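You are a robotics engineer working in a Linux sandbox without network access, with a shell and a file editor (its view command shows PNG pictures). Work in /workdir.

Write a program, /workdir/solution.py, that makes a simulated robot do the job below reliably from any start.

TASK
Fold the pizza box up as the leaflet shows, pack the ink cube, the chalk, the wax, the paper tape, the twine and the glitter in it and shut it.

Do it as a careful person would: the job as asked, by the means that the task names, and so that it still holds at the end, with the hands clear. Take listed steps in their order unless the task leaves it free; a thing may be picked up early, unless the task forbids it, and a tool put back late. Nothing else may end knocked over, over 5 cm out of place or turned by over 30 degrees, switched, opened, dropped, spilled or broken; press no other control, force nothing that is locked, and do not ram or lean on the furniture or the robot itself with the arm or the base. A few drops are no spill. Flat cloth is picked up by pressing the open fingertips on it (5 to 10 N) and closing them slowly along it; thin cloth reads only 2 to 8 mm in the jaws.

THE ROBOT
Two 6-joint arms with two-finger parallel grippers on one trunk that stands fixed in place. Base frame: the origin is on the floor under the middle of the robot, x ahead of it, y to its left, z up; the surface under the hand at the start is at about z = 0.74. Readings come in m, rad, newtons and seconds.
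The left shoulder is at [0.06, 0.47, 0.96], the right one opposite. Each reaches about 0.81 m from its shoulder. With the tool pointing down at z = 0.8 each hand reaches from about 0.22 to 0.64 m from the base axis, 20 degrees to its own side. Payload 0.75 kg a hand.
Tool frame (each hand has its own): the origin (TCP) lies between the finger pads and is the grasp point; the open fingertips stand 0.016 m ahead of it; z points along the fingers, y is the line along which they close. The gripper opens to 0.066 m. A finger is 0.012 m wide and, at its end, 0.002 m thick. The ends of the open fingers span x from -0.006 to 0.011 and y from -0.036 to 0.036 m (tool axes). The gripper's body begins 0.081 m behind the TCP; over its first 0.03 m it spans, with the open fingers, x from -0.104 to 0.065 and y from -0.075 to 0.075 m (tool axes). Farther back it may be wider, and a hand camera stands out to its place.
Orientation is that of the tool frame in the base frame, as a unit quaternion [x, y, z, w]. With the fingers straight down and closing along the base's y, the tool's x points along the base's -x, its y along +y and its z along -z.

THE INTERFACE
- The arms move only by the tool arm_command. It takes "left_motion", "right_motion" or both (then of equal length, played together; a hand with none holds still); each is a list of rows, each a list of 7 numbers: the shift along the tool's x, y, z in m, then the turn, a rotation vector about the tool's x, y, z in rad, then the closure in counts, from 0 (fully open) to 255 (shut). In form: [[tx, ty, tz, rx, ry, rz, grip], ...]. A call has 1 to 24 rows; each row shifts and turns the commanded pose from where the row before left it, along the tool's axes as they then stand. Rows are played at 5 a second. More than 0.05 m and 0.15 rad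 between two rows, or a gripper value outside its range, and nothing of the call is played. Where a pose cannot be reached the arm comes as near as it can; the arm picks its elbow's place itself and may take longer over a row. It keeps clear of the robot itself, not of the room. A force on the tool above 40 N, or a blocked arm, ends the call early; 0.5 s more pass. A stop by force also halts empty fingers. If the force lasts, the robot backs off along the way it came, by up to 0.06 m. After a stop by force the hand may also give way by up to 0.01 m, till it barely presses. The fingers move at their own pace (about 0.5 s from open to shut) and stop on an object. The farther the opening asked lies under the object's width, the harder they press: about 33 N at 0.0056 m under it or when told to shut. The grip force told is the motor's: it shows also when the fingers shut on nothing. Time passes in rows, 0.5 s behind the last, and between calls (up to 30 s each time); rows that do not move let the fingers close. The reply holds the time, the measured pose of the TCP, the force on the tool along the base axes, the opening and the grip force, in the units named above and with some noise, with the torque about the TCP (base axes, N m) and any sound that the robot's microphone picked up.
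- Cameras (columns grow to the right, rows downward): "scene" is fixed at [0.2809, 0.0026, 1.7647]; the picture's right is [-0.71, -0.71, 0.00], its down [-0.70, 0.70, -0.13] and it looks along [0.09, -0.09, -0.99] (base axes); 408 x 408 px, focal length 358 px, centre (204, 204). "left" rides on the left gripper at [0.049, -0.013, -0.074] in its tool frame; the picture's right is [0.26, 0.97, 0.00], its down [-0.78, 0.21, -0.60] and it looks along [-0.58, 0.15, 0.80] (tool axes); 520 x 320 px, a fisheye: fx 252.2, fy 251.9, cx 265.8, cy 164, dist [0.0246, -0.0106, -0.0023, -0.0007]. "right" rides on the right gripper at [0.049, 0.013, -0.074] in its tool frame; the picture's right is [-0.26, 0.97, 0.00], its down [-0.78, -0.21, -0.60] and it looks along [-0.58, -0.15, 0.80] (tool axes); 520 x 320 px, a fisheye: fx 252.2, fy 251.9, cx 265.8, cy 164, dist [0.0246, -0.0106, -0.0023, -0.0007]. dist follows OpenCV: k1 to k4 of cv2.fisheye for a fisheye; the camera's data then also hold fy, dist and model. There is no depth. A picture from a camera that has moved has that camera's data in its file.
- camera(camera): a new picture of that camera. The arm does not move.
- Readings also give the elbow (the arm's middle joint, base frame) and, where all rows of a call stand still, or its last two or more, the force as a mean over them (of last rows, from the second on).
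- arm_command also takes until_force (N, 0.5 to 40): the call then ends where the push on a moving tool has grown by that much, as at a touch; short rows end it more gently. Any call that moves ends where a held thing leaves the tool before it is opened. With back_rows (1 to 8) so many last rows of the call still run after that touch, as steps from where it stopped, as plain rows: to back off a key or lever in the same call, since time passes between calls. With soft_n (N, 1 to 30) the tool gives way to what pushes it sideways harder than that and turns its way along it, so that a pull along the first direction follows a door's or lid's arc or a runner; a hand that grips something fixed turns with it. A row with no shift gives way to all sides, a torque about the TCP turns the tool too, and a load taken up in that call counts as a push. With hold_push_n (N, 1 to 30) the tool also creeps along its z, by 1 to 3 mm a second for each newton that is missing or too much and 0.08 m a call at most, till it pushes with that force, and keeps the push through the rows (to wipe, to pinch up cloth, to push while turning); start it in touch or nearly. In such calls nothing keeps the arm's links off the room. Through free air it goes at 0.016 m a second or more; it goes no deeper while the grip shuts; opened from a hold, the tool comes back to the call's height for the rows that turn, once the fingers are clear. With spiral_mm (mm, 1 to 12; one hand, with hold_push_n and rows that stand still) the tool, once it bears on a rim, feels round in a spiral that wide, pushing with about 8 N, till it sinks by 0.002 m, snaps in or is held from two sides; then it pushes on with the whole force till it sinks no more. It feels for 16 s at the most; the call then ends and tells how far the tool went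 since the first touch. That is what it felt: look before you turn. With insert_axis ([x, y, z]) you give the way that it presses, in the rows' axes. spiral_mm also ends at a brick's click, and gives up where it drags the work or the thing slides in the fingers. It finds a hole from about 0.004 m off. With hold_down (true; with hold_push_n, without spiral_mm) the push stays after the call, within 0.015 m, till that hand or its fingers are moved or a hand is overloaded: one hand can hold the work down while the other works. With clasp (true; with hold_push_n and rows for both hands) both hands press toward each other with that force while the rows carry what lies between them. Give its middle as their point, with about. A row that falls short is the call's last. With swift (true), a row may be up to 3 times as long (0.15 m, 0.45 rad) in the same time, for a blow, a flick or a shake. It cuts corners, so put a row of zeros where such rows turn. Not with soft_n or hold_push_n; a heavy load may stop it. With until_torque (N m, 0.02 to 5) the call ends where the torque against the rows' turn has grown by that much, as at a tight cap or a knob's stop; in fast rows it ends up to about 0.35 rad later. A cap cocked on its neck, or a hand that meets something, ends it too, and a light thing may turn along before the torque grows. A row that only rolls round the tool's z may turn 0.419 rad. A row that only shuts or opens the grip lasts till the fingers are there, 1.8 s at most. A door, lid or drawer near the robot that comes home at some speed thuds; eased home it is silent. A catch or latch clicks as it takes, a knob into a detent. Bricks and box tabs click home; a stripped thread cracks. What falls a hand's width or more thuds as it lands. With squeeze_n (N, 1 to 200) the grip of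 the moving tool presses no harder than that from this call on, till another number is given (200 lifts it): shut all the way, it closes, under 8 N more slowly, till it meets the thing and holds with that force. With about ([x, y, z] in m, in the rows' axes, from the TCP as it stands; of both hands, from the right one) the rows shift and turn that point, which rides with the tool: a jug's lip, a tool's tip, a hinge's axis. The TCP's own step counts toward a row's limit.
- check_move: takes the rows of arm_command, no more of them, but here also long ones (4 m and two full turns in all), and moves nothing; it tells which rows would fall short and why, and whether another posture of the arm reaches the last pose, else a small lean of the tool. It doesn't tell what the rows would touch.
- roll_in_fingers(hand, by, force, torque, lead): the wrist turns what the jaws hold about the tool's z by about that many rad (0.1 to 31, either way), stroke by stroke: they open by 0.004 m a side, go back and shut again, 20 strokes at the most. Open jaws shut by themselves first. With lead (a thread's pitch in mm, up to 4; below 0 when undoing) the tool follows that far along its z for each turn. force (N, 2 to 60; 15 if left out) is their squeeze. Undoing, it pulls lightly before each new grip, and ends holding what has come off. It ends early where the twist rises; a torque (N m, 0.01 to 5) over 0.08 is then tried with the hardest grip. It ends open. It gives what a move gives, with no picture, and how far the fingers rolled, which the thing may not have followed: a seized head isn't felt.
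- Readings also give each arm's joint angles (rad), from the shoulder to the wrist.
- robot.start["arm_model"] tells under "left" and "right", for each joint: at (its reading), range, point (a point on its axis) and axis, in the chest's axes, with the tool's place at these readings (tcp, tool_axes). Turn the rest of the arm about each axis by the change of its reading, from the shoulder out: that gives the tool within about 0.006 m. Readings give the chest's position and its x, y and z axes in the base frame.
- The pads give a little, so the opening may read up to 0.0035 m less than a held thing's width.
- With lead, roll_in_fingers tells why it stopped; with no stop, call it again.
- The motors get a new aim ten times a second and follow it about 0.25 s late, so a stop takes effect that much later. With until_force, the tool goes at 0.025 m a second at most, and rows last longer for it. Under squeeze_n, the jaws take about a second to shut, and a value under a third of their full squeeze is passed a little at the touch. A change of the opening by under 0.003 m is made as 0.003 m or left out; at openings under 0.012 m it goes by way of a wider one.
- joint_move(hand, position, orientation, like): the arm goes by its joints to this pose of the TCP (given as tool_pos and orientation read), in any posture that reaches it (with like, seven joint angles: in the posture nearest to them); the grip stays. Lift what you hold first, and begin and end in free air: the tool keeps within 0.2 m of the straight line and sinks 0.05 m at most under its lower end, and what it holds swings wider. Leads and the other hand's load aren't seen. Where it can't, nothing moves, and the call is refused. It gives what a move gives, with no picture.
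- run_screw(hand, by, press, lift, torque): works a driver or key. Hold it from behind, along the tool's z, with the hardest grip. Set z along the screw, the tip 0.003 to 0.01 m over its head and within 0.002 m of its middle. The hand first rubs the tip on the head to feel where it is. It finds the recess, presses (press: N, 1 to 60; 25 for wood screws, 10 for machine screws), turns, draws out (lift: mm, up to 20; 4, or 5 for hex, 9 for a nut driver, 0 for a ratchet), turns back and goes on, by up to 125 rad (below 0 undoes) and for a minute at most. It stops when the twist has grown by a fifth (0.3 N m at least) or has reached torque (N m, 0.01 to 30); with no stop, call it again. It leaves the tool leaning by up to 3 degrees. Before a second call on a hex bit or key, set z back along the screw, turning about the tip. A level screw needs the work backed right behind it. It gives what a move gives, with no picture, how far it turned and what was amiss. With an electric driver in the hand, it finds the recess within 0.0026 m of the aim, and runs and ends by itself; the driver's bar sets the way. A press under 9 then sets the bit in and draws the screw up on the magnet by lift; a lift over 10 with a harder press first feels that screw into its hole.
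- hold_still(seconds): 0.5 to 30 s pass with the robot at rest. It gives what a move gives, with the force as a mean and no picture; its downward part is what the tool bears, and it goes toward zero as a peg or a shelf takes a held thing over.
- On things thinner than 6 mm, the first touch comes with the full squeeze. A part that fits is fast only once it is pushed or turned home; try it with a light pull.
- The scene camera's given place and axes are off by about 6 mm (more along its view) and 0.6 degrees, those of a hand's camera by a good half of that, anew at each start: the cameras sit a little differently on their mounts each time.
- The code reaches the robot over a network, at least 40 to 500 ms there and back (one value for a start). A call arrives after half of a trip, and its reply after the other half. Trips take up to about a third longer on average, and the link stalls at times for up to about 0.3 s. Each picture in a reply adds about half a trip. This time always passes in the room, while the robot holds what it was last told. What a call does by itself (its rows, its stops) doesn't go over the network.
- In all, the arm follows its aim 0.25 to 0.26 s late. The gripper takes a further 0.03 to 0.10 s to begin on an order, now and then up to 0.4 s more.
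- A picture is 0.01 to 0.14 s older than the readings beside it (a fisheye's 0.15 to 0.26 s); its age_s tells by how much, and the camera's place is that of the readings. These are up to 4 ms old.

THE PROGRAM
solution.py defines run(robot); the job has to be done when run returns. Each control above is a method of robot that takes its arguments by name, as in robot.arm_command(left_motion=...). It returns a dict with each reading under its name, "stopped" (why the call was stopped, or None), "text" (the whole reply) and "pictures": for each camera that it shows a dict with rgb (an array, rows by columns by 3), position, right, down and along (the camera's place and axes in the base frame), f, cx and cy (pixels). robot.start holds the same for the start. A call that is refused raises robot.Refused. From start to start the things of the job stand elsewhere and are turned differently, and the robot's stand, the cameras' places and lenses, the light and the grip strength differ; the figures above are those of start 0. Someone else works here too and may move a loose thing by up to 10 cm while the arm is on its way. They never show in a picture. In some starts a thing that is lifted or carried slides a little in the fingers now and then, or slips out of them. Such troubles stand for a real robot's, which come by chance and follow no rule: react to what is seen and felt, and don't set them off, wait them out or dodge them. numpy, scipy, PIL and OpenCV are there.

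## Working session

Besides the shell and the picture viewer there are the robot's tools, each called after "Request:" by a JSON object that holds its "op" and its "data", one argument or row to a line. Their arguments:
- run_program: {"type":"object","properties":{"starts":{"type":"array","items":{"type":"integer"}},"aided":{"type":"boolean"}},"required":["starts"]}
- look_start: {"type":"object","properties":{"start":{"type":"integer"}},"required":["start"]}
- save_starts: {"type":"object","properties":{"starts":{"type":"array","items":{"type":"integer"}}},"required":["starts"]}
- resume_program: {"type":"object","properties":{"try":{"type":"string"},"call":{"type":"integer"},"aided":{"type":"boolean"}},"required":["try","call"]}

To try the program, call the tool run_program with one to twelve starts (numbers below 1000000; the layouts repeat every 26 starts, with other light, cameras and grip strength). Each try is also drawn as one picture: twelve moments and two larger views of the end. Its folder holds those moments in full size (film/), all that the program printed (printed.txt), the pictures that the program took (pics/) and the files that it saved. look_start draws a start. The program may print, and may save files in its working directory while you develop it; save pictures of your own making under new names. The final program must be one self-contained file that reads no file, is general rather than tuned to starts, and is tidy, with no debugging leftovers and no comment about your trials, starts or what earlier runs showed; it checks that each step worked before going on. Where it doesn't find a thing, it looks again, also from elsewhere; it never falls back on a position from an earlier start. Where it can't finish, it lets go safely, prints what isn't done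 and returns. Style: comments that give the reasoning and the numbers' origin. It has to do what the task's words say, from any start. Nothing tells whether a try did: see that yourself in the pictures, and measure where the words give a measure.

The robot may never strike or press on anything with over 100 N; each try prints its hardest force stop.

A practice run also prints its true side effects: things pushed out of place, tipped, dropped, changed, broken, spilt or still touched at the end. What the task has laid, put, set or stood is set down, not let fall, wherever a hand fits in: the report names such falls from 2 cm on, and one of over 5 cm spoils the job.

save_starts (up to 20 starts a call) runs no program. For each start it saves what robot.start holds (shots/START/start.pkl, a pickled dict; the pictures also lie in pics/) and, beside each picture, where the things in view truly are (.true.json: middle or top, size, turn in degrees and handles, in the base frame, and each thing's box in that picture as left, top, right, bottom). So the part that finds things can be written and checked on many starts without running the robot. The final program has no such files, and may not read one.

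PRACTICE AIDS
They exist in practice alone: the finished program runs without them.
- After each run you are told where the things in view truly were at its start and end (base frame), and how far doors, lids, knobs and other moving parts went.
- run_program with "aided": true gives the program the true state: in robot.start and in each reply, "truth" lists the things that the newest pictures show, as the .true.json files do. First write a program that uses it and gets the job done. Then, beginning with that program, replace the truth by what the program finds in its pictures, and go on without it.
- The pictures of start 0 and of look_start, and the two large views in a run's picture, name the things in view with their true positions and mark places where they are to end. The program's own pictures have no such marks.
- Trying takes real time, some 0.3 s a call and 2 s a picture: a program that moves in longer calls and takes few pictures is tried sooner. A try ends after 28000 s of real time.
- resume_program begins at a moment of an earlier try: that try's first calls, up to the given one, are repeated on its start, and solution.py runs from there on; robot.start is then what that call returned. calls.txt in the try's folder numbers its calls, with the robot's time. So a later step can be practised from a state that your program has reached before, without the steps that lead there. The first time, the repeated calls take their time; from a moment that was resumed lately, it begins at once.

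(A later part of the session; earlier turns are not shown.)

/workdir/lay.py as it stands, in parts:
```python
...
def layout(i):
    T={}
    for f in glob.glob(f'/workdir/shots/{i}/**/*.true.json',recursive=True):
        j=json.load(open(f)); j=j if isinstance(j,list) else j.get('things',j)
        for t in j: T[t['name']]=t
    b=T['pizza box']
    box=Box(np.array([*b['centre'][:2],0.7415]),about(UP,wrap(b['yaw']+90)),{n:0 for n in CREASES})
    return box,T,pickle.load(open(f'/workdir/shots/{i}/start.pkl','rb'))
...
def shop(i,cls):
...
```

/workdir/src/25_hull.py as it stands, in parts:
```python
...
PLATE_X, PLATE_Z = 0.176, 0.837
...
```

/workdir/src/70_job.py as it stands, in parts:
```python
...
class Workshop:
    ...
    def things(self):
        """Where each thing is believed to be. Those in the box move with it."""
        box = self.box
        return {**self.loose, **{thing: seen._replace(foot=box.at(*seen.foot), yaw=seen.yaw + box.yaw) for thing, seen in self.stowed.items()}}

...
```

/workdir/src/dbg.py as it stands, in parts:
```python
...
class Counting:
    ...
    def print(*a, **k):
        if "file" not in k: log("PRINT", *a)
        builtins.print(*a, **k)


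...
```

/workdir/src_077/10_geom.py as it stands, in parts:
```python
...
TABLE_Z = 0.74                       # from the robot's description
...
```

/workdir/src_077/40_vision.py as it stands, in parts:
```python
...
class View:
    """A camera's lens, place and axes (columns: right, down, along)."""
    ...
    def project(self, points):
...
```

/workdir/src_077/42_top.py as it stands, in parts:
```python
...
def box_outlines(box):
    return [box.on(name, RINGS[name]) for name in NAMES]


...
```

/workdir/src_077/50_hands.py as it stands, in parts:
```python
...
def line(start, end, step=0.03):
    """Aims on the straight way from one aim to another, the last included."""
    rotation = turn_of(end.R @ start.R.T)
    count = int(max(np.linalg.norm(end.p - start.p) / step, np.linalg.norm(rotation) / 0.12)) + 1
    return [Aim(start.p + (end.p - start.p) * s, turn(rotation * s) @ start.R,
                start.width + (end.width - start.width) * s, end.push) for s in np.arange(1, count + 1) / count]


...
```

```bash
cd /workdir && cat src/25_hull.py; cat fake.py
```

```text
# ---------------------------------------------------------------- room

# The gripper's outline (mm; h is the height behind the fingertips), felt out with check_move at the base plate.
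FINGER_H = np.array([0.0, 16, 36, 56, 66, 90]) * MM
FINGER_THICK = np.array([2.0, 8.5, 16.5, 24, 25.5, 28.5]) * MM
FINGER_FRONT = np.array([5.2, 8.5, 11.5, 17.5, 24.5, 28.5]) * MM
FINGER_BACK = np.array([5.2, 10.5, 18, 25.5, 29, 30]) * MM
# Rail, motor and wrist, hand camera, and the block on the tool's back: lowest and highest corner (x, y, h).
BODY = np.array([[(-32, -75, 92), (32, 75, 130)], [(-36, -36, 100), (36, 36, 250)],
                 [(25, -28, 88), (62, 28, 135)], [(-119, -26, 110), (-30, 26, 175)]]) * MM
BODY_POINTS = np.vstack([block(low, high, 0.035) for low, high in BODY])
FOREARM = 0.04
# The base plate overhangs the table; the robot refuses to come nearer to it than this.
PLATE_X, PLATE_Z = 0.176, 0.837
PLATE_EDGE = np.array([(PLATE_X, y, PLATE_Z) for y in np.arange(-0.5, 0.5, 0.008)])
FLIP = np.array([1, 1, -1])


@lru_cache(maxsize=200)
def finger_points(width, height=FINGER_H[-1], count=10):
    """Points on the fingers' edges up to this height behind their tips (tool axes, from the middle of the tips)."""
    h = np.linspace(0, height, count)
    xs = (np.interp(h, FINGER_H, FINGER_FRONT), -np.interp(h, FINGER_H, FINGER_BACK))
    ys = (width / 2 + 0 * h, width / 2 + np.interp(h, FINGER_H, FINGER_THICK))
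    return np.vstack([np.c_[x, side * y, -h] for x, y, side in product(xs, ys, (1, -1))])


def hand_points(aim):
    return aim.p + np.vstack([finger_points(aim.width), BODY_POINTS * FLIP]) @ aim.R.T


def arm_points(arm, aims):
    """Points on the hand and the forearm at these aims."""
    joints = arm.chain.links(arm.solve(aims)[0])[2]
    ring = np.vstack([np.eye(3), -np.eye(3)]) * FOREARM
    forearm = [j[4] + (j[2] - j[4]) * s + ring for j in joints for s in np.linspace(0, 0.6, 6)]
    return np.vstack([hand_points(aim) for aim in aims] + forearm)


def hand_gap(aim, points):
    """About how far the nearest of the points stays from the hand; below 0 inside it."""
    local = (points - aim.p) @ aim.R * FLIP
    x, y, h = local.T
    local = local[(np.abs(x + 0.03) < 0.125) & (np.abs(y) < 0.11) & (np.abs(h - 0.125) < 0.16)].T
    if not local.size:
        return 0.035
    x, y, h = local[0], np.abs(local[1]) - aim.width / 2, local[2]
    finger = np.max([x - np.interp(h, FINGER_H, FINGER_FRONT), -x - np.interp(h, FINGER_H, FINGER_BACK),
                     -y, y - np.interp(h, FINGER_H, FINGER_THICK), -h, h - FINGER_H[-1]], 0)
    body = np.maximum(BODY[:, 0, :, None] - local, local - BODY[:, 1, :, None]).max(1)
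    return min(finger.min(), body.min(), 0.035)


NO_ROOM = 3.0


def tight(share):
    """The cost of having only this share of the room that is wanted."""
    return np.maximum(0.0, 1 - share) ** 2 + 2 * (share < 0)


def overtaxed(lag):
    return tight((1.5 * LAG - lag) / (0.5 * LAG))


def crowding(arm, aims, obstacles, limit=np.inf):
    """How tight it gets for an arm along the aims: 0 with all the room it wants, NO_ROOM or more where it would touch
    or not reach. The reckoning ends early once the limit is passed."""
    postures, room = arm.solve(aims)
    if room < 0:
        return np.inf
    own = np.array([hand_points(aim) for aim in aims])
    cost = tight(room / 0.015) + tight((own[:, -len(BODY_POINTS):, 2].min() - TABLE_Z) / 0.02)
    cost += overtaxed(max((arm.chain.lag(aim.p, aim.push) for aim in aims if aim.push is not None), default=0))
    for obstacle in obstacles:
        if cost < limit:
            cost += obstacle.cost(aims, own)
    if cost < limit:
        joints = arm.chain.links(postures)[2]
        cost += sum(obstacle.forearm_cost(joints[:, 4], joints[:, 2]) for obstacle in obstacles)
    if cost < limit and (own[..., ::2] - [PLATE_X, PLATE_Z]).max(-1).min() < 0.07:
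        # The robot keeps its commands clear of itself: off the true pose by the joints' offsets and by any push.
        told = postures - arm.offset + [arm.chain.give(q, aim.push) for q, aim in zip(postures, aims)]
        told = [Aim(p, R, aim.width) for p, R, aim in zip(*arm.chain.links(told)[:2], aims)]
        cost += tight(min(min(hand_gap(aim, PLATE_EDGE), np.max(hand_points(aim)[:, ::2] - [PLATE_X, PLATE_Z], 1).min())
                          for aim in told) / 0.008)
    return cost


class Obstacle:
    """Points that a hand and its forearm are to stay clear of: by `wanted` if they can, and by `least` at any rate."""

    def __init__(self, points, wanted, least=0.0):
        self.points, self.wanted, self.least = points, wanted, least
        self.low, self.high = points.min(0, initial=np.inf) - wanted, points.max(0, initial=-np.inf) + wanted
        self.tall = points[points[:, 2] > TABLE_Z + 0.06][::3]

    def price(self, gap):
        return tight((gap - self.least) / (self.wanted - self.least))

    def cost(self, aims, own):
        """For a hand at these aims, where it has the points `own`."""
        near = ((own.max(1) > self.low) & (own.min(1) < self.high)).all(1)
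        return self.price(min((hand_gap(aim, self.points) for aim, look in zip(aims, near) if look), default=np.inf))

    def forearm_cost(self, wrists, elbows):
        to, bone = self.tall[:, None] - wrists, elbows - wrists
        along = np.clip((to * bone).sum(-1) / (bone * bone).sum(-1), 0, 1)
        return self.price(np.linalg.norm(to - along[..., None] * bone, axis=-1).min(initial=np.inf) - FOREARM)


def arm_obstacle(arm, aims):
    return Obstacle(arm_points(arm, aims), 0.028, 0.005)


def roomiest(arm, options, obstacles, limit=NO_ROOM):
    """The total cost and the aims of the best of some pairs (price, aims); no aims if none stays under the limit."""
    return (cheapest(options, lambda aims, left: crowding(arm, aims, obstacles, left), 1, limit) + [(np.inf, None)])[0]


def cheapest(options, cost, count=1, limit=NO_ROOM):
    """The best few (total, option) of pairs (price, option), where cost(option, limit) >= 0 adds to the price."""
    best = []
    for price, option in sorted(options, key=lambda pair: pair[0]):
        if price >= limit:
            break
        total = price + cost(option, limit - price)
        if total < limit:
            best = sorted(best + [(total, option)], key=lambda pair: pair[0])[:count]
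            limit = best[-1][0] if len(best) == count else limit
    return best
from lay import *
class Rob:
    class Refused(Exception): pass
    def __init__(s,start): s.start=start; s.n=0; s.rows=0
    def arm_command(s,**k):
        s.n+=1; m=[v for n,v in k.items() if n.endswith('_motion')]
        assert len({len(x) for x in m})==1 and 1<=len(m[0])<=24
        for x in m:
            x=np.array(x); assert (np.linalg.norm(x[:,:3],axis=1)<0.05).all() and (np.linalg.norm(x[:,3:6],axis=1)<0.15).all()
        s.rows+=len(m[0]); return {"stopped":None,"text":""}
    def joint_move(s,**k): s.n+=1; return {}
    def hold_still(s,**k): s.n+=1; return {}
AFTER={"side":84,"front ear":86,"back ear":86,"wing":95,"flap":63,"back":43}
class Fake(Job):
    def __init__(s,robot):
        super().__init__(Rob(robot.start)); H=s.hands; s.size=0.003
        def take(r):
            for a in s.arms: a.q=a.wanted.copy(); a.opening=max(a.width,s.size)
            H.heard="click"
            return r
        H.take=take
    def look(s,arm,sought=None,reach=0):
        s.hands.robot.n+=1
        if sought:
            k=list(sought[0])
            if sought is RAISED: s.estimate.expect(dict(front=49,top=23,inner=3),1)
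            elif k==FRONT: s.estimate.expect(dict.fromkeys(k,90),1)
            elif k==["back","lid"]: s.estimate.expect(dict.fromkeys(k,90),1)
            else: s.estimate.expect({k[0]:AFTER[k[0].strip("+-")]},1)
        return True
    def watch(s,*a): s.hands.robot.n+=1; return False
    def survey(s,*a):
        for a in s.arms: s.park(a)
    def glance(s,arm): return None,None
    def sight(s,v,c,thing,near,r):
        if r==0.05: s.note(thing,Sighting(1,near,s.box.yaw))
        return True
    def slide(s,move):
        super().slide(move); b=s.box; s.log+=" [%.0f %.0f %.0f]"%(b.origin[0]*1000,b.origin[1]*1000,b.yaw)
    def arrange(s,st):
        p=super().arrange(st); s.log+=" %s%s%.1f"%(short(p.stroke.name),p.stroke.arm.name[0].upper(),p.total); return p
    def pick(s,thing,e):
        s.size=e.grasp.width-0.009; super().pick(thing,e); s.size=0.003
        s.log+=" %s%s%s/%d"%(thing.name[:2],e.arm.name[0].upper(),SLOTS.index(e.slot),np.degrees(np.arccos(-e.grasp.R[2,2]))+.5)
    TRIES=1
if __name__=="__main__":
  for i in map(int,sys.argv[1:]):
    W=shop(i,Fake); W.log="%2d [%.0f %.0f %.0f]"%(i,*W.box.origin[:2]*1000,W.box.yaw); t0=time.time()
    left=W.do()
    print(W.log,"| left",len(left),"calls",W.hands.robot.n,"rows",W.hands.robot.rows,"%.0fs"%(time.time()-t0),flush=True)
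```

```bash
cd /workdir && cat lay.py; tail -8 fake1.txt; cat src/30_box.py | sed -n 1,186p
```

```text
import json,glob,pickle,time,sys,numpy as np
exec(''.join(open(f).read() for f in sorted(glob.glob('/workdir/src/[0-9]*.py'))+['/workdir/src/dbg.py']))
def layout(i):
    T={}
    for f in glob.glob(f'/workdir/shots/{i}/**/*.true.json',recursive=True):
        j=json.load(open(f)); j=j if isinstance(j,list) else j.get('things',j)
        for t in j: T[t['name']]=t
    b=T['pizza box']
    box=Box(np.array([*b['centre'][:2],0.7415]),about(UP,wrap(b['yaw']+90)),{n:0 for n in CREASES})
    return box,T,pickle.load(open(f'/workdir/shots/{i}/start.pkl','rb'))
class Dummy:
    def __init__(s,start): s.start=start
def shop(i,cls):
    box,T,s=layout(i)
    W=cls(Dummy(s)); E=W.estimate
    E.mean[E.POSE]=[*box.origin[:2],np.radians(box.yaw)]
    for trio in (THINGS[:3],THINGS[3:]):
        c=np.array([T[t.name]['centre'] for t in trio]); d=max((a-b for a in c for b in c),key=np.linalg.norm)
        tb=[t for k,t in T.items() if k.endswith('board') and np.linalg.norm(np.array(t['centre'])-c.mean(0))<0.05]
        mid,yaw=(np.array(tb[0]['centre']),tb[0]['yaw']+90) if tb else (c.mean(0),bearing(d))
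        W.boards.append(np.array([*mid[:2],0.748])+rectangle(0.24,0.085)@about(UP,yaw).T)
        for t in trio: W.loose[t]=Sighting(1,np.array([*T[t.name]['centre'][:2],0.748]),T[t.name]['yaw'])
    pic=s['pictures']['scene']; C=Colours(pic); v=View(pic)
    move,_,_=find_box(v,C,box,[-2,0,2]); v=v.moved(np.array([-move[0],-move[1],0,0,0,0]))
    W.leaflet=find_leaflet(v,C,box_outlines(box)+W.boards)
    return W
def why(arm, aims, obstacles):
    postures, room = arm.solve(aims)
    own = np.array([hand_points(aim) for aim in aims]); x, z = own[..., 0], own[..., 2]
    return "room %.0f plate %.0f table %.0f"%(room*1000, 1000*np.maximum(x - PLATE_X, z - PLATE_Z).min(), 1000*(z[:, -len(BODY_POINTS):].min() - TABLE_Z)), [round(1000*min(hand_gap(a,p) for a in aims)) for p in [PLATE_EDGE]+[o.points for o in obstacles]]
17 [351 67 10] s+L0.7 [411 7 2] s-R1.3 fe+L1.0 be+L1.2 fe-R0.9 [381 -8 2] be-R0.8 [381 -8 42] frontR1.0 frontR1.2 [291 37 2] w+L0.6 w-R0.9 flapL1.2 [321 37 2] backR1.4 backL0.9 inL2/0 chL5/15 waL1/0 paR0/0 twR3/0 | left 2 calls 462 rows 3176 35s
fold the left back ear in: the hands have no room for it
18 [369 -66 -16] s-R0.8 [369 -126 0] s+L1.0 fe-R1.1 be-R0.8 [369 -51 0] fe+L0.9 | left 15 calls 160 rows 1124 9s
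19 [345 -93 17] s+L0.9 [375 -33 -7] s-R1.4 fe+L0.8 [375 27 -23] be+L1.3 [375 -63 1] fe-R0.8 be-R0.7 [420 -78 1] frontL1.2 [420 -48 -7] frontL0.7 [300 -18 -7] w+L0.7 [285 -48 1] w-R1.3 flapR1.3 [345 -48 1] backR1.1 backR0.8 inL5/30 chL2/30 waL1/15 paR0/0 twR3/0 glR4/0 backR0.7 | left 0 calls 540 rows 3895 42s
20 [306 15 -3] s+L0.8 [366 0 -3] s-R1.3 fe+L0.8 be+L1.0 fe-R0.9 be-R0.8 [381 -60 29] frontR1.1 frontR1.8 [291 30 -3] w+L0.6 [291 30 5] w-R0.9 flapL1.0 [351 15 5] backR1.1 backL0.9 inL2/0 chL5/15 waL1/0 paR0/0 twR3/0 glR4/0 backL0.9 | left 0 calls 510 rows 3521 40s
21 [372 -40 -19] s+L0.9 s-R1.3 fe+L0.9 [402 20 -3] be+L0.9 fe-R1.1 [387 -25 -3] be-R0.8 frontL1.6 [387 -40 13] frontR1.1 [297 20 -3] w+L0.5 [327 -10 5] w-R1.2 [312 -40 -19] flapR0.8 [342 5 5] backR1.0 backL0.8 inL2/0 chL5/15 waL1/0 paR0/0 twR3/0 glR4/0 backL0.8 | left 0 calls 527 rows 3732 48s
raise the front wall: the hands have no room for it
22 [342 54 -14] s-R0.8 [357 24 2] s+L1.4 fe-R0.7 be-R1.2 fe+L0.8 be+L0.9 | left 14 calls 164 rows 1245 12s


# ---------------------------------------------------------------- the box

# The blank in its own frame (mm): origin in the middle of the floor panel, x toward the lid, y to the left.
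# Measured from pictures of the flat blank. "+" is the left part of a pair, "-" the right one.
CARD = 3 * MM
HALF_X, HALF_Y, WALL = 69.0, 86.5, 39.0


def _both(half):
    return half + _mirror(half)


def _mirror(outline):
    return [(x, -y) for x, y in outline[::-1]]


def _panels():
    """Name: (parent, a point of the crease, its axis, outline)."""
    panels = {"floor": (None, None, None, _both([(-69, 86.5), (69, 86.5)])),
              "front": ("floor", (-69, 0), (0, 1), _both([(-108, 86), (-69, 86)])),
              "top": ("front", (-108, 0), (0, 1), _both([(-115, 84), (-108, 84)])),
              "inner": ("top", (-115, 0), (0, 1),
                        _both([(-152, 31), (-155, 33), (-155, 63), (-152, 65), (-152, 81), (-115, 84)])),
              "back": ("floor", (69, 0), (0, -1), _both([(69, 86), (108, 86)])),
              "lid": ("back", (108, 0), (0, -1), _both([(108, 82.5), (237, 82.5)])),
              "flap": ("lid", (237, 0), (0, -1), _both([(237, 76), (268, 66)]))}
    for sign, mark, shape in ((1, "+", list), (-1, "-", _mirror)):
        panels["side" + mark] = ("floor", (0, sign * 86.5), (sign, 0),
                                 shape([(-65.5, 86.5), (65.5, 86.5), (65.5, 125.5), (-65.5, 125.5)]))
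        panels["front ear" + mark] = ("side" + mark, (-65.5, 0), (0, 1),
                                      shape([(-65.5, 90), (-65.5, 124), (-94, 124), (-116, 114), (-116, 90)]))
        panels["back ear" + mark] = ("side" + mark, (65.5, 0), (0, -1),
                                     shape([(65.5, 90), (112.5, 90), (112.5, 114), (93, 124), (65.5, 124)]))
        panels["wing" + mark] = ("lid", (0, sign * 82.5), (sign, 0),
                                 shape([(115, 82.5), (230, 82.5), (218, 113.5), (150, 113.5), (131, 102), (120, 92)]))
    return panels


PANELS = _panels()
NAMES = list(PANELS)
CREASES = NAMES[1:]


def panel_frames(angles):
    """Where each panel lies in the box frame (z = 0 in the middle of the floor's card) at these crease angles."""
    frames = {"floor": (np.eye(3), np.zeros(3))}
    for name in CREASES:
        parent, point, axis, _ = PANELS[name]
        r = turn(np.radians(angles[name]) * np.array([*axis, 0.0]))
        c = np.array([*point, 0.0]) * MM
        R, t = frames[parent]
        frames[name] = (R @ r, t + R @ (c - r @ c))
    return frames


def _along_outline(name, step, phase):
    """Points on a panel's outline and the outline's direction there."""
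    corners = np.array([(*c, 0.0) for c in PANELS[name][3]])
    points, ways = [], []
    for a, b in zip(corners, np.roll(corners, -1, 0)):
        count = max(1, int(np.linalg.norm(b - a) / step))
        for s in (np.arange(count) + phase) / count:
            points.append((a + (b - a) * s) * MM)
            ways.append(unit(b - a))
    return np.array(points), np.array(ways)


def _over_face(name):
    """Points all over a panel but for its margin."""
    corners = np.float32(PANELS[name][3])
    grid = product(*(np.arange(a, b, 10) for a, b in zip(corners.min(0), corners.max(0))))
    return np.reshape([(x * MM, y * MM, 0) for x, y in grid if depth_in(name, (x, y)) > 4], (-1, 3))


def depth_in(name, point):
    """How far (mm) a point of the flat blank lies inside a panel."""
    return cv2.pointPolygonTest(np.float32(PANELS[name][3]), (float(point[0]), float(point[1])), True)


def _planes(name):
    """Eight planes (outward normal, offset, pink) that bound a panel's card. Faces and creases are pink, cuts are not."""
    corners = cv2.convexHull(np.float32(PANELS[name][3]))[:, 0]
    planes = [(0, 0, 1, CARD / 2, True), (0, 0, -1, CARD / 2, True)]
    for a, b in zip(corners, np.roll(corners, -1, 0)):
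        out = unit([b[1] - a[1], a[0] - b[0]])
        planes.append((*out, 0, out @ a * MM, any(depth_in(other, (a + b) / 2 + out) > 0 for other in NAMES)))
    return planes + planes[:1] * (8 - len(planes))


def carried_by(name):
    """A panel and all that hang on it."""
    return [name] + [part for child in CREASES if PANELS[child][0] == name for part in carried_by(child)]


INSIDES = {name: _over_face(name) for name in NAMES}
FACES = {name: np.vstack([_along_outline(name, 5, 0.0)[0], INSIDES[name]]) for name in NAMES}
LABEL = np.array([(147, -50), (198, 50)]) * MM          # the white label on the outside of the lid
RINGS = {name: _along_outline(name, 10, 0.0)[0] for name in NAMES}
PLANES = np.array([_planes(name) for name in NAMES], float)
# Points on the rims of both faces of every panel, the rim's direction there, and the panel's number.
RIM_POINTS, RIM_WAYS, RIM_PANEL = map(np.array, zip(*[
    (point + [0, 0, z], way, i) for i, name in enumerate(NAMES)
    for point, way in zip(*_along_outline(name, 4, 0.5)) for z in (CARD / 2, -CARD / 2)]))


class Box:
    """The box as it is believed to lie: pose of its floor and crease angles in degrees."""

    def __init__(self, origin, axes, angles):
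        self.origin, self.axes, self.angles = origin, axes, angles
        frames = panel_frames(angles)
        self.turns = np.array([axes @ frames[name][0] for name in NAMES])
        self.shifts = np.array([axes @ frames[name][1] + origin for name in NAMES])

    def place(self, points, panels):
        """Points of the flat blank, each on its panel, in the base frame."""
        return np.einsum("nij,nj->ni", self.turns[panels], points) + self.shifts[panels]

    def on(self, name, points):
        i = NAMES.index(name)
        return np.asarray(points) @ self.turns[i].T + self.shifts[i]

    def bent(self, changes):
        return Box(self.origin, self.axes, {**self.angles, **changes})

    def slid(self, move):
        """The box shifted by move[:2] and turned about its origin by move[2] degrees."""
        return Box(self.origin + [*move[:2], 0], about(UP, move[2]) @ self.axes, self.angles)

    def carry(self, aims, to):
        """Aims that were made for this pose of the box, for another."""
        R = to.axes @ self.axes.T
        return [aim._replace(p=to.origin + R @ (aim.p - self.origin), R=R @ aim.R) for aim in aims]

    def shows_pink(self, eye, rays):
        """Whether the first thing that each ray from the eye meets of the box is pink."""
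        normals = np.einsum("pij,pkj->pki", self.turns, PLANES[..., :3])
        inside = PLANES[..., 3] - np.einsum("pki,pi->pk", normals, eye - self.shifts)
        rates = np.float32(normals.transpose(1, 0, 2)) @ np.float32(rays.T) + np.float32(1e-12)
        lengths = np.float32(inside.T[..., None]) / rates
        entries = np.where(rates < 0, lengths, 0)
        near = entries.max(0)
        near[near >= np.where(rates > 0, lengths, np.inf).min(0)] = np.inf
        panel, ray = near.argmin(0), np.arange(len(rays))
        return np.isfinite(near[panel, ray]) & (PLANES[panel, entries[:, panel, ray].argmax(0), 4] > 0)

    def standing(self, names=NAMES):
        """Points on these panels that stand off the table."""
        points = np.vstack([self.on(name, FACES[name]) for name in names])
        return points[points[:, 2] > TABLE_Z + 2 * CARD]

    def at(self, x, y, z):
        """A point given in mm in the box frame, z counted from the table."""
        return self.origin + self.axes @ np.array([x * MM, y * MM, z * MM - CARD / 2])

    def local(self, p):
        return ((np.asarray(p) - self.origin) @ self.axes + [0, 0, CARD / 2]) / MM

    @property
    def yaw(self):
        return np.degrees(np.arctan2(self.axes[1, 0], self.axes[0, 0]))


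class Crease:
    """A crease's own axes: along it, out over its flap as that lay flat, and up from the panel it hangs on."""

    def __init__(self, box, name):
        parent, point, axis, _ = PANELS[name]
        frame = box.turns[NAMES.index(parent)]
        self.origin = box.on(parent, np.array([*point, 0]) * MM)
        self.axis, self.along, self.up = frame @ [*axis, 0], frame @ np.abs([*axis, 0]), frame[:, 2]
        self.out = np.cross(self.up, self.axis)

    def way(self, degrees):
        return np.cos(np.radians(degrees)) * self.out + np.sin(np.radians(degrees)) * self.up

    def face(self, station, radius, degrees):
        """A point on the flap's outer face (mm along the crease and away from it) at this angle."""
        return self.origin + (station * self.along + radius * self.way(degrees)) * MM + self.way(degrees - 90) * CARD / 2

    def angle(self, point):
        """The flap's angle when its outer face passes through the point."""
        u, v = (point - self.origin) @ self.out, (point - self.origin) @ self.up
        return wrap(np.degrees(np.arctan2(v, u) + np.arcsin(min(1, CARD / 2 / np.hypot(u, v)))) - 90) + 90
```

```bash
cd /workdir && cat > top.py <<'EOF'
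from lay import *
def draw(W,title,S=0.62):
    im=np.full((int(750*S),int(1100*S),3),255,np.uint8)
    def px(p): return (int((550-p[1]*1000)*S),int((850-p[0]*1000)*S))
    cv2.line(im,px([PLATE_X,-.5]),px([PLATE_X,.5]),(0,0,0),1)
    cv2.line(im,px([0.1,0]),px([.85,0]),(200,200,200),1)
    for x in (0.3,0.4,0.5,0.6,0.7): cv2.line(im,px([x,-.5]),px([x,.5]),(225,225,225),1)
    for o in box_outlines(W.box): cv2.polylines(im,[np.array([px(p) for p in o])],True,(200,0,200),1)
    for c in W.boards: cv2.polylines(im,[np.array([px(p) for p in c])],True,(0,100,200),1)
    for t,s in W.things.items(): cv2.circle(im,px(s.foot),9,(0,150,0),1); cv2.putText(im,t.name[:2],px(s.foot),0,0.4,(0,0,0))
    if W.leaflet: cv2.line(im,px(W.leaflet[0]),px(W.leaflet[1]),(255,0,0),2)
    cv2.putText(im,title,(5,18),0,0.6,(0,0,0),1)
    return im
if __name__=="__main__":
    ims=[draw(shop(i,Job),str(i)) for i in map(int,sys.argv[1:])]
    while len(ims)%3: ims.append(ims[0]*0+255)
    cv2.imwrite('v/top.png',np.vstack([np.hstack(ims[i:i+3]) for i in range(0,len(ims),3)]))
EOF
export OMP_NUM_THREADS=1 OPENBLAS_NUM_THREADS=1; python3 top.py 2 12 22 15 18 6
```

```text
(no output)
```

View /workdir/v/top.png

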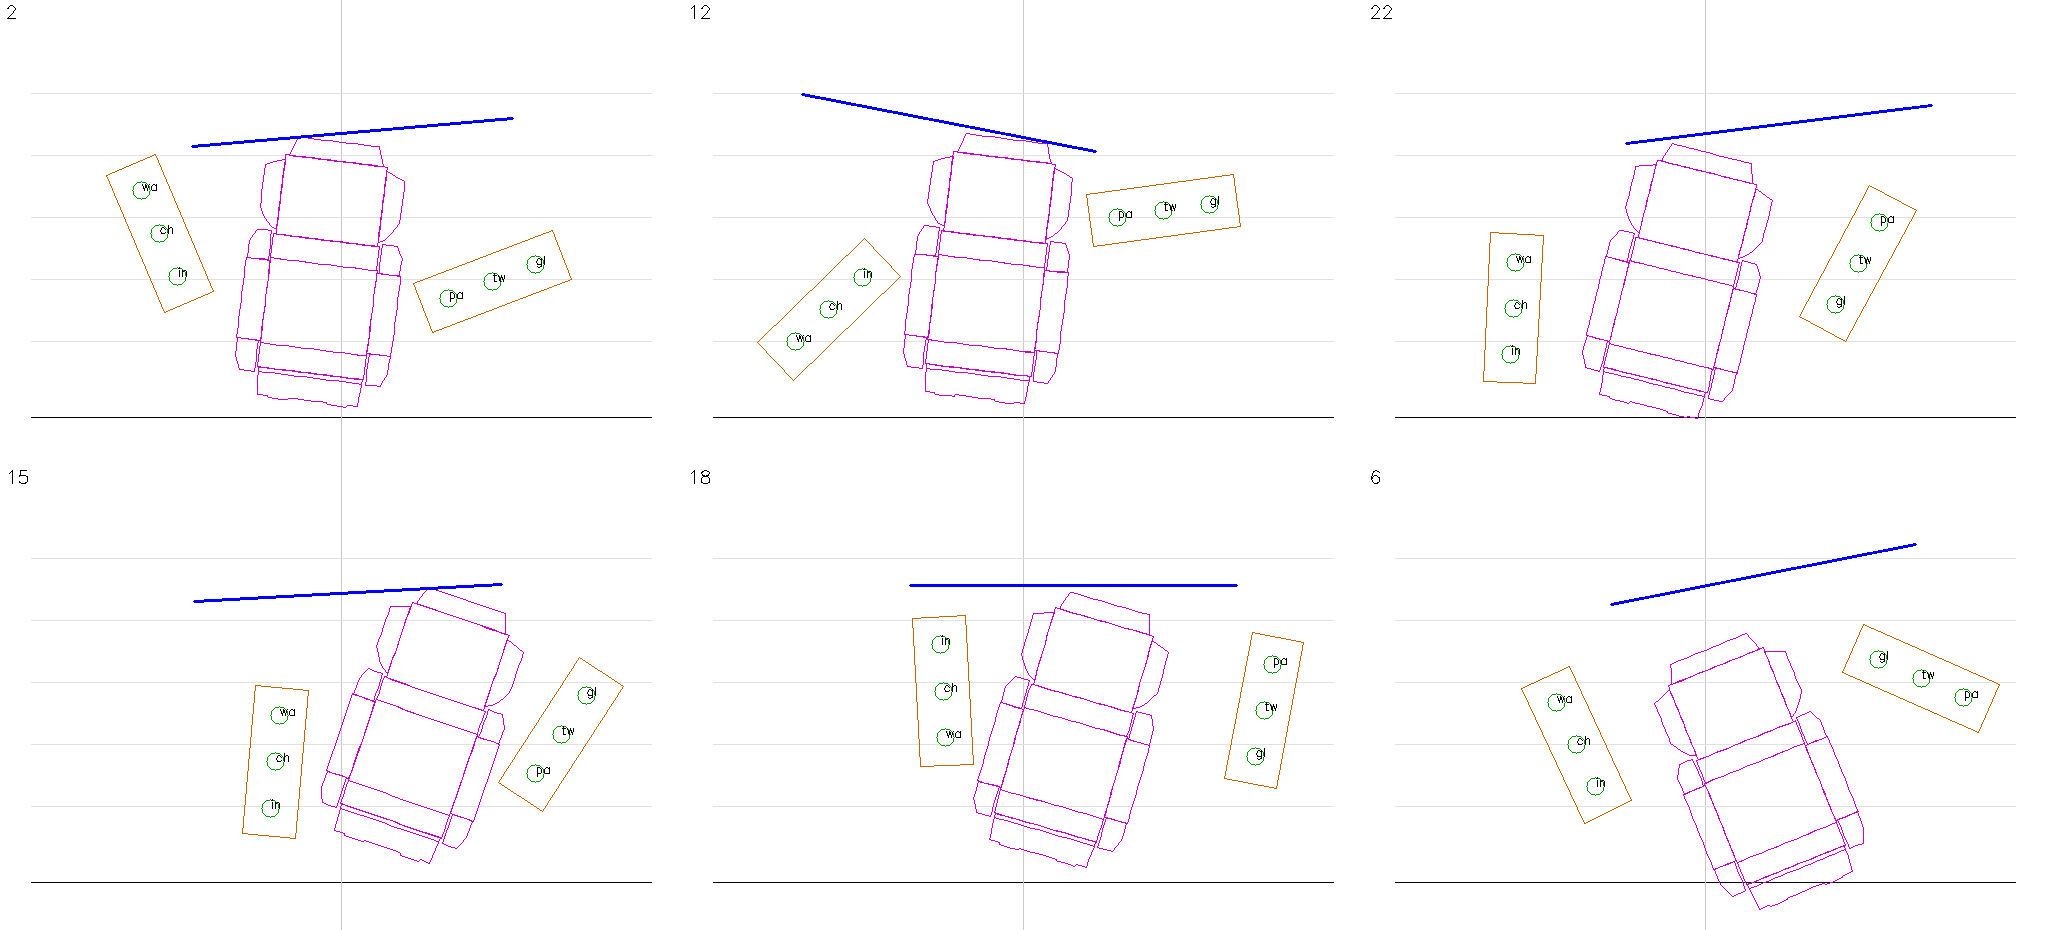

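```bash
cd /workdir && export OMP_NUM_THREADS=1 OPENBLAS_NUM_THREADS=1; cat > t14.py <<'EOF'
from lay import *
ims=[]
for i in (6,7,2):
    box,T,s=layout(i); pic=s['pictures']['scene']; v=View(pic); im=cv2.resize(pic['rgb'][...,::-1].copy(),None,fx=1.6,fy=1.6,interpolation=cv2.INTER_CUBIC)
    for x in (0.0,0.1,0.14,0.2):
        px=v.pixels(np.array([[x,y,TABLE_Z] for y in (-0.5,0.5)])) if hasattr(v,'pixels') else v.project(np.array([[x,y,TABLE_Z] for y in (-0.5,0.5)]))
        px=np.array(px[0] if isinstance(px,tuple) else px)
        cv2.line(im,tuple(np.int32(px[0][:2]*1.6)),tuple(np.int32(px[1][:2]*1.6)),(0,255,0),1)
    ims.append(im)
cv2.imwrite('v/a.png',np.hstack(ims))
print(sorted(round(min(o[:,0].min() for o in box_outlines(layout(i)[0]))*1000) for i in range(26)))
EOF
grep -n "def \|^class " src/40_vision.py src/42_top.py src/45_estimate.py src/50_hands.py src/20_arm.py src/10_geom.py; python3 t14.py
```

```text
src/40_vision.py:5:class View:
src/40_vision.py:8:    def __init__(self, picture, position=None, axes=None):
src/40_vision.py:13:    def project(self, points):
src/40_vision.py:24:    def moved(self, x):
src/40_vision.py:29:def sample(image, uv):
src/40_vision.py:37:def disc(radius):
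src/40_vision.py:41:class Colours:
src/40_vision.py:44:    def __init__(self, picture):
src/40_vision.py:66:def expected_edges(view, box, colours, names=NAMES):
src/40_vision.py:87:def best_peak(score, slope, steps):
src/40_vision.py:97:def card_edges(colours, edges, reach):
src/40_vision.py:110:def _finger_rim():
src/40_vision.py:124:def finger_edges(colours, view, reach):
src/40_vision.py:136:def mount(side):
src/42_top.py:8:class Chart:
src/42_top.py:11:    def __init__(self, view, z=TABLE_Z, low=(0.12, -0.62), high=(0.92, 0.62), step=0.003):
src/42_top.py:17:    def of(self, image):
src/42_top.py:20:    def cells(self, points):
src/42_top.py:26:    def mask(self, outlines):
src/42_top.py:32:    def match(self, evidence, outlines, pivot, turns_tried):
src/42_top.py:49:def box_outlines(box):
src/42_top.py:53:def find_box(view, colours, box, turns_tried):
src/42_top.py:60:def rectangle(length, width):
src/42_top.py:64:def find_boards(view, colours):
src/42_top.py:78:def find_leaflet(view, colours, known):
src/42_top.py:105:def top_rim(thing):
src/42_top.py:115:def find_thing(view, colours, thing, near, radius):
src/42_top.py:127:    def scores(feet, yaw, gap):
src/42_top.py:136:    def best(feet, yaws, gap):
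src/45_estimate.py:5:class Estimate:
src/45_estimate.py:14:    def __init__(self, arms):
src/45_estimate.py:23:    def box(self, mean=None):
src/45_estimate.py:28:    def expect(self, angles, spread):
src/45_estimate.py:36:    def loosen(self, shift, yaw, move=(0, 0, 0)):
src/45_estimate.py:41:    def unsettle(self, creases, degrees):
src/45_estimate.py:47:    def drift(self, arm):
src/45_estimate.py:52:    def view(self, camera, picture, mean=None, q=None):
src/45_estimate.py:64:    def joints_at(self, camera, picture):
src/45_estimate.py:70:    def believe(self, mean, cov):
src/45_estimate.py:75:    def see_fingers(self, camera, picture, colours):
src/45_estimate.py:80:        def view(error):
src/45_estimate.py:83:        def residual(error):
src/45_estimate.py:96:    def fit(self, camera, picture, colours, reach, names=NAMES):
src/45_estimate.py:108:        def view(m):
src/45_estimate.py:111:        def residual(seen_from, places):
src/45_estimate.py:133:def gauss_newton(prior, prior_cov, mean, residual, J, noise):
src/45_estimate.py:141:def edge_score(view, box, colours, names):
src/45_estimate.py:147:def lid_misfits(view, box, colours):
src/45_estimate.py:156:def some(choices, count):
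src/45_estimate.py:161:def states(ranges):
src/50_hands.py:5:def line(start, end, step=0.03):
src/50_hands.py:13:def swing(arm, start, end):
src/50_hands.py:21:def raised(aim, height):
src/50_hands.py:25:def backed(aim, distance):
src/50_hands.py:29:def staying(push):
src/50_hands.py:34:def through(aims, step=0.03):
src/50_hands.py:39:class Hands:
src/50_hands.py:42:    def __init__(self, robot):
src/50_hands.py:48:    def other(self, arm):
src/50_hands.py:51:    def take(self, reply):
src/50_hands.py:57:    def jump(self, arm, aim):
src/50_hands.py:66:    def follow(self, paths, rest=0, **options):
src/50_hands.py:88:    def rub(self, paths, rest=0, **options):
src/50_hands.py:96:    def move(self, arm, *aims, step=0.03, **options):
src/50_hands.py:100:    def wait(self, seconds):
src/50_hands.py:103:    def picture(self, camera):
src/20_arm.py:21:class Chain:
src/20_arm.py:24:    def __init__(self, model, chest, chest_axes):
src/20_arm.py:41:    def links(self, q, point=TIP):
src/20_arm.py:52:    def jacobian(self, q, point=TIP):
src/20_arm.py:56:    def give(self, q, push):
src/20_arm.py:64:    def lag(self, p, push):
src/20_arm.py:69:    def weight(self, q):
src/20_arm.py:76:    def solve(self, p, R):
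src/20_arm.py:95:class Arm:
src/20_arm.py:98:    def __init__(self, name, start):
src/20_arm.py:107:    def restart(self, q):
src/20_arm.py:113:    def drive(self, push):
src/20_arm.py:119:    def read(self, reply):
src/20_arm.py:128:    def now(self):
src/20_arm.py:132:    def goal(self):
src/20_arm.py:135:    def solve(self, aims):
src/20_arm.py:141:    def commands(self, aims):
src/20_arm.py:159:    def step(self, command):
src/20_arm.py:164:    def row(self, command, width):
src/10_geom.py:15:class Failed(Exception):
src/10_geom.py:19:class NoRoom(Failed):
src/10_geom.py:23:class Slipped(Failed):
src/10_geom.py:29:def turn(v):
src/10_geom.py:35:def turns(axis, angles):
src/10_geom.py:42:def turn_of(R):
src/10_geom.py:46:def about(axis, degrees):
src/10_geom.py:50:def unit(v):
src/10_geom.py:54:def wrap(angle, period=360.0):
src/10_geom.py:58:def bearing(v):
src/10_geom.py:63:def toward(degrees):
src/10_geom.py:67:def attitude(heading, lean, back):
src/10_geom.py:73:def line_of(a, b, step):
src/10_geom.py:78:def block(low, high, step):
[134, 141, 142, 148, 164, 175, 176, 178, 180, 180, 181, 184, 186, 187, 191, 193, 196, 198, 199, 201, 201, 202, 205, 208, 211, 225]
```

View /workdir/v/a.png

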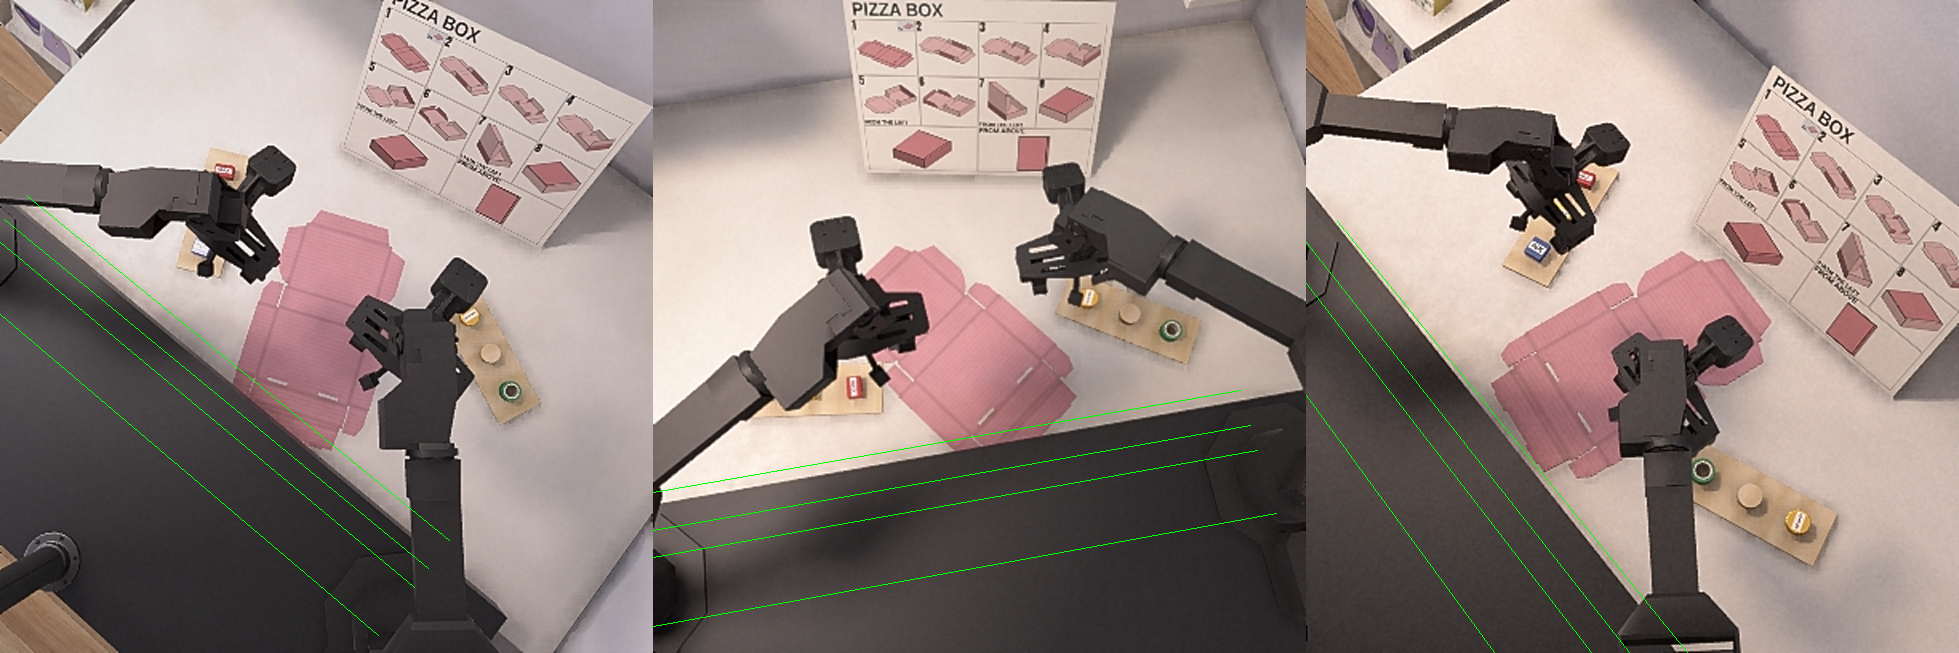

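```bash
cd /workdir && cat src/45_estimate.py | sed -n 90,163p; sed -n 45,60p src/42_top.py; sed -n 60,108p src/40_vision.py; cat ed.py; tail -3 fake1.txt
```

```text
                J = np.zeros((len(r), len(mean)))
                J[:, part] = np.transpose([residual(mean[part] + 1e-5 * e) - r for e in np.eye(6)]) / 1e-5
                mean, cov = gauss_newton(self.mean, self.cov, mean, r, J, max(0.6, reach / 5))
        if (np.abs(r) < 1).sum() > 0.6 * len(found):
            self.believe(mean, cov)

    def fit(self, camera, picture, colours, reach, names=NAMES):
        """The belief that best fits the edges of these panels in a picture, searched for within so many pixels at
        first: mean, covariance, the view, and the share of the expected edge points that were found."""
        size = len(self.mean)
        q = None if camera == "scene" else self.joints_at(camera, picture)
        # Six more unknowns hold for this picture alone: play in the joints moves the camera a little.
        play = np.repeat([0.0005, 0.002], 3) * (0.2 if camera == "scene" else 1.0)
        prior, prior_cov = np.r_[self.mean, np.zeros(6)], np.diag(np.r_[np.zeros(size), play ** 2])
        prior_cov[:size, :size] = self.cov
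        mean, cov, nudges = prior, prior_cov, np.eye(size + 6) * 1e-5
        of_view = np.r_[self.CAMERA[camera], self.JOINT.get(camera, slice(0, 0)), size:size + 6]

        def view(m):
            return self.view(camera, picture, m, q).moved(m[size:])

        def residual(seen_from, places):
            return ((seen_from.project(places) - target) * normal).sum(1)

        for reach in np.round(np.geomspace(reach, 2.5, int(np.log(reach) * 2.2))):
            edges = expected_edges(view(mean), self.box(mean), colours, names)
            shift, found = card_edges(colours, edges, reach)
            if found.sum() < 12:
                return self.mean, self.cov, view(prior), 0.0
            points, panels, uv, normal = (part[found] for part in edges)
            target = uv + shift[found, None] * normal
            seen_from, places = view(mean), self.box(mean).place(points, panels)
            r, J = residual(seen_from, places), np.zeros((len(points), size + 6))
            for i in of_view:
                J[:, i] = (residual(view(mean + nudges[i]), places) - r) / 1e-5
            for i in range(self.POSE.start, size):
                J[:, i] = (residual(seen_from, self.box(mean + nudges[i]).place(points, panels)) - r) / 1e-5
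            for _ in range(3):
                mean, cov = gauss_newton(prior, prior_cov, mean, r, J, max(0.6, reach / 5))
                r = residual(view(mean), self.box(mean).place(points, panels))
        return mean[:size], cov[:size, :size], view(mean), (np.abs(r) < 1.5).sum() / len(found)


def gauss_newton(prior, prior_cov, mean, residual, J, noise):
    """One step toward the best fit. Far residuals count little; neighbours on an edge count as a third each."""
    weight = 1 / (1 + (residual / noise) ** 2) / noise ** 2 / 3
    information = np.linalg.inv(prior_cov)
    cov = np.linalg.inv(information + J.T @ (J * weight[:, None]))
    return mean - cov @ (J.T @ (weight * residual) + information @ (mean - prior)), (cov + cov.T) / 2


def edge_score(view, box, colours, names):
    """The edge points of these panels that are found where the box would show them, less a third of the rest."""
    _, found = card_edges(colours, expected_edges(view, box, colours, names), 3)
    return found.sum() - (~found).sum() / 3


def lid_misfits(view, box, colours):
    """How many points of the lid show the wrong colour. It is pink all over, but for the label on its outside."""
    points, i = INSIDES["lid"], NAMES.index("lid")
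    outside = (view.position - box.shifts[i]) @ box.turns[i][:, 2] < 0
    white = outside & ((points[:, :2] > LABEL[0]) & (points[:, :2] < LABEL[1])).all(1)
    uv = view.project(box.on("lid", points))
    return ((sample(colours.pink, uv) > 0.17) == white)[sample(colours.free, uv) > 0.9].sum()


def some(choices, count):
    """No more than so many of the choices, evenly picked."""
    return [choices[i] for i in np.unique(np.linspace(0, len(choices) - 1, count).astype(int))] if choices else []


def states(ranges):
    """All combinations of the angles that some creases may have."""
    return [dict(zip(ranges, angles)) for angles in product(*ranges.values())]
            still = scores[here[1], here[0]] if degrees == 0 else still
        return np.array(best[1]), best[0], still


def box_outlines(box):
    return [box.on(name, RINGS[name]) for name in NAMES]


def find_box(view, colours, box, turns_tried):
    """The move that lays the box best on what is pink in the scene picture, its score, and that of no move."""
    chart = Chart(view)
    return chart.match(chart.of(np.clip((colours.pink - 0.17) / 0.1, -1, 1) * colours.free),
                       box_outlines(box), box.origin, turns_tried)


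def rectangle(length, width):
        self.free = np.float32(1 - cv2.dilate(robot, disc(3), borderValue=1))


Edges = namedtuple("Edges", "points panels uv normal")


def expected_edges(view, box, colours, names=NAMES):
    """Rim points of these panels at which pink gives way to something else for two pixels or more, and which the robot
    does not hide: point of the blank, panel, pixel, and the normal that leads away from the pink."""
    pick = np.flatnonzero(np.isin(RIM_PANEL, [NAMES.index(name) for name in names]))
    places = box.place(RIM_POINTS[pick], RIM_PANEL[pick])
    seen = sample(colours.free, view.project(places)) > 0.9
    pick, places = pick[seen], places[seen]
    ways = box.place(RIM_POINTS[pick] + RIM_WAYS[pick] * MM, RIM_PANEL[pick]) - places
    rays = places - view.position
    across = np.cross(rays, ways)
    across *= np.linalg.norm(rays, axis=1)[:, None] / np.linalg.norm(across, axis=1)[:, None] / view.picture["f"]
    across[box.shows_pink(view.position, rays + 0.3 * across)] *= -1
    for pixels in (-0.3, 0.3, -2, 2):
        keep = box.shows_pink(view.position, rays + pixels * across) == (pixels < 0)
        pick, rays, ways, across = pick[keep], rays[keep], ways[keep], across[keep]
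    uv, ahead, aside = (view.project(view.position + rays + step) for step in (0, ways, across))
    normal = (ahead - uv)[:, ::-1] * [1, -1]
    normal *= (np.sign((normal * (aside - uv)).sum(1)) / np.linalg.norm(normal, axis=1))[:, None]
    return Edges(RIM_POINTS[pick], RIM_PANEL[pick], uv, normal)


def best_peak(score, slope, steps):
    """Per row, the step of the best-scored peak of the slope, refined by a parabola; and whether there is one."""
    score = score.copy()
    score[:, 1:-1] *= (slope[:, 1:-1] >= slope[:, :-2]) & (slope[:, 1:-1] >= slope[:, 2:])
    score[:, [0, -1]] = 0
    rows, j = np.arange(len(score)), np.clip(score.argmax(1), 1, len(steps) - 2)
    a, b, c = slope[rows, j - 1], slope[rows, j], slope[rows, j + 1]
    return steps[j] + 0.5 * np.clip(0.5 * (a - c) / (a - 2 * b + c - 1e-6), -1, 1), score[rows, j] > 0


def card_edges(colours, edges, reach):
    """How far along each normal, within so many pixels, pink gives way to something that is not the robot."""
    if not len(edges.uv):
        return np.zeros(0), np.zeros(0, bool)
    steps = np.arange(-reach - 2.5, reach + 2.51, 0.5)
    line = edges.uv[:, None] + steps[None, :, None] * edges.normal[:, None]
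    chroma, pink, free = (sample(m, line) for m in (colours.chroma, colours.pink, colours.free))
    slope = chroma[:, 3:-7] - chroma[:, 7:-3]
    beyond = np.minimum(pink[:, 8:-2], pink[:, 10:])
    good = (pink[:, :-10] > 0.22) & (beyond < 0.55 * pink[:, :-10]) & (slope > 6) & (free[:, 5:-5] > 0.9)
    return best_peak(good * slope / (1 + (steps[5:-5] / reach) ** 2), slope, steps[5:-5])

def sub(path, old, new, count=1):
    path = "/workdir/src/" + path
    s = open(path).read()
    assert s.count(old) >= 1, (path, old[:70])
    open(path, "w").write(s.replace(old, new, count))
def between(path, a, b, new):
    path = "/workdir/src/" + path
    s = open(path).read()
    i = s.index(a); j = s.index(b, i) if b else len(s)
    open(path, "w").write(s[:i] + new + s[j:])
23 [365 -168 17] s-R1.7 [365 -123 1] s+L1.0 fe-R1.0 be-R0.9 [380 -18 1] fe+L0.9 be+L1.2 [380 -93 -31] frontL1.1 [380 -18 -15] frontL1.0 [290 -18 1] w-R0.7 [290 -48 1] w+L0.9 [290 -33 -7] flapR0.9 [350 -48 1] backR1.1 backR0.9 inL2/0 chL5/15 waL1/15 paR0/0 twR3/0 glR4/0 backR0.9 | left 0 calls 541 rows 3762 43s
24 [344 -1 10] s+L0.7 [404 -1 2] s-R1.3 fe+L1.0 be+L1.3 fe-R0.8 [374 -61 2] be-R0.8 [389 -1 -14] frontL1.0 frontL1.0 [299 29 2] w+L0.6 w-R0.9 [299 -16 -14] flapR0.8 [329 14 2] backR1.1 backL0.8 inL2/0 chL5/15 waL1/0 paR0/0 twR3/0 glR4/0 backL0.8 | left 0 calls 523 rows 3620 39s
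25 [349 -35 15] s+L0.8 [364 -50 -1] s-R1.4 fe+L0.8 [364 -5 15] be+L0.6 fe-R0.7 be-R1.1 [409 -65 47] frontR0.8 frontR0.8 [304 10 7] w+L0.7 w-R0.9 flapL1.2 [334 25 -1] backL1.1 backL0.8 inL2/0 chL5/15 waL1/0 paR0/0 twR3/0 glR4/15 backL0.8 | left 0 calls 519 rows 3698 28s
```

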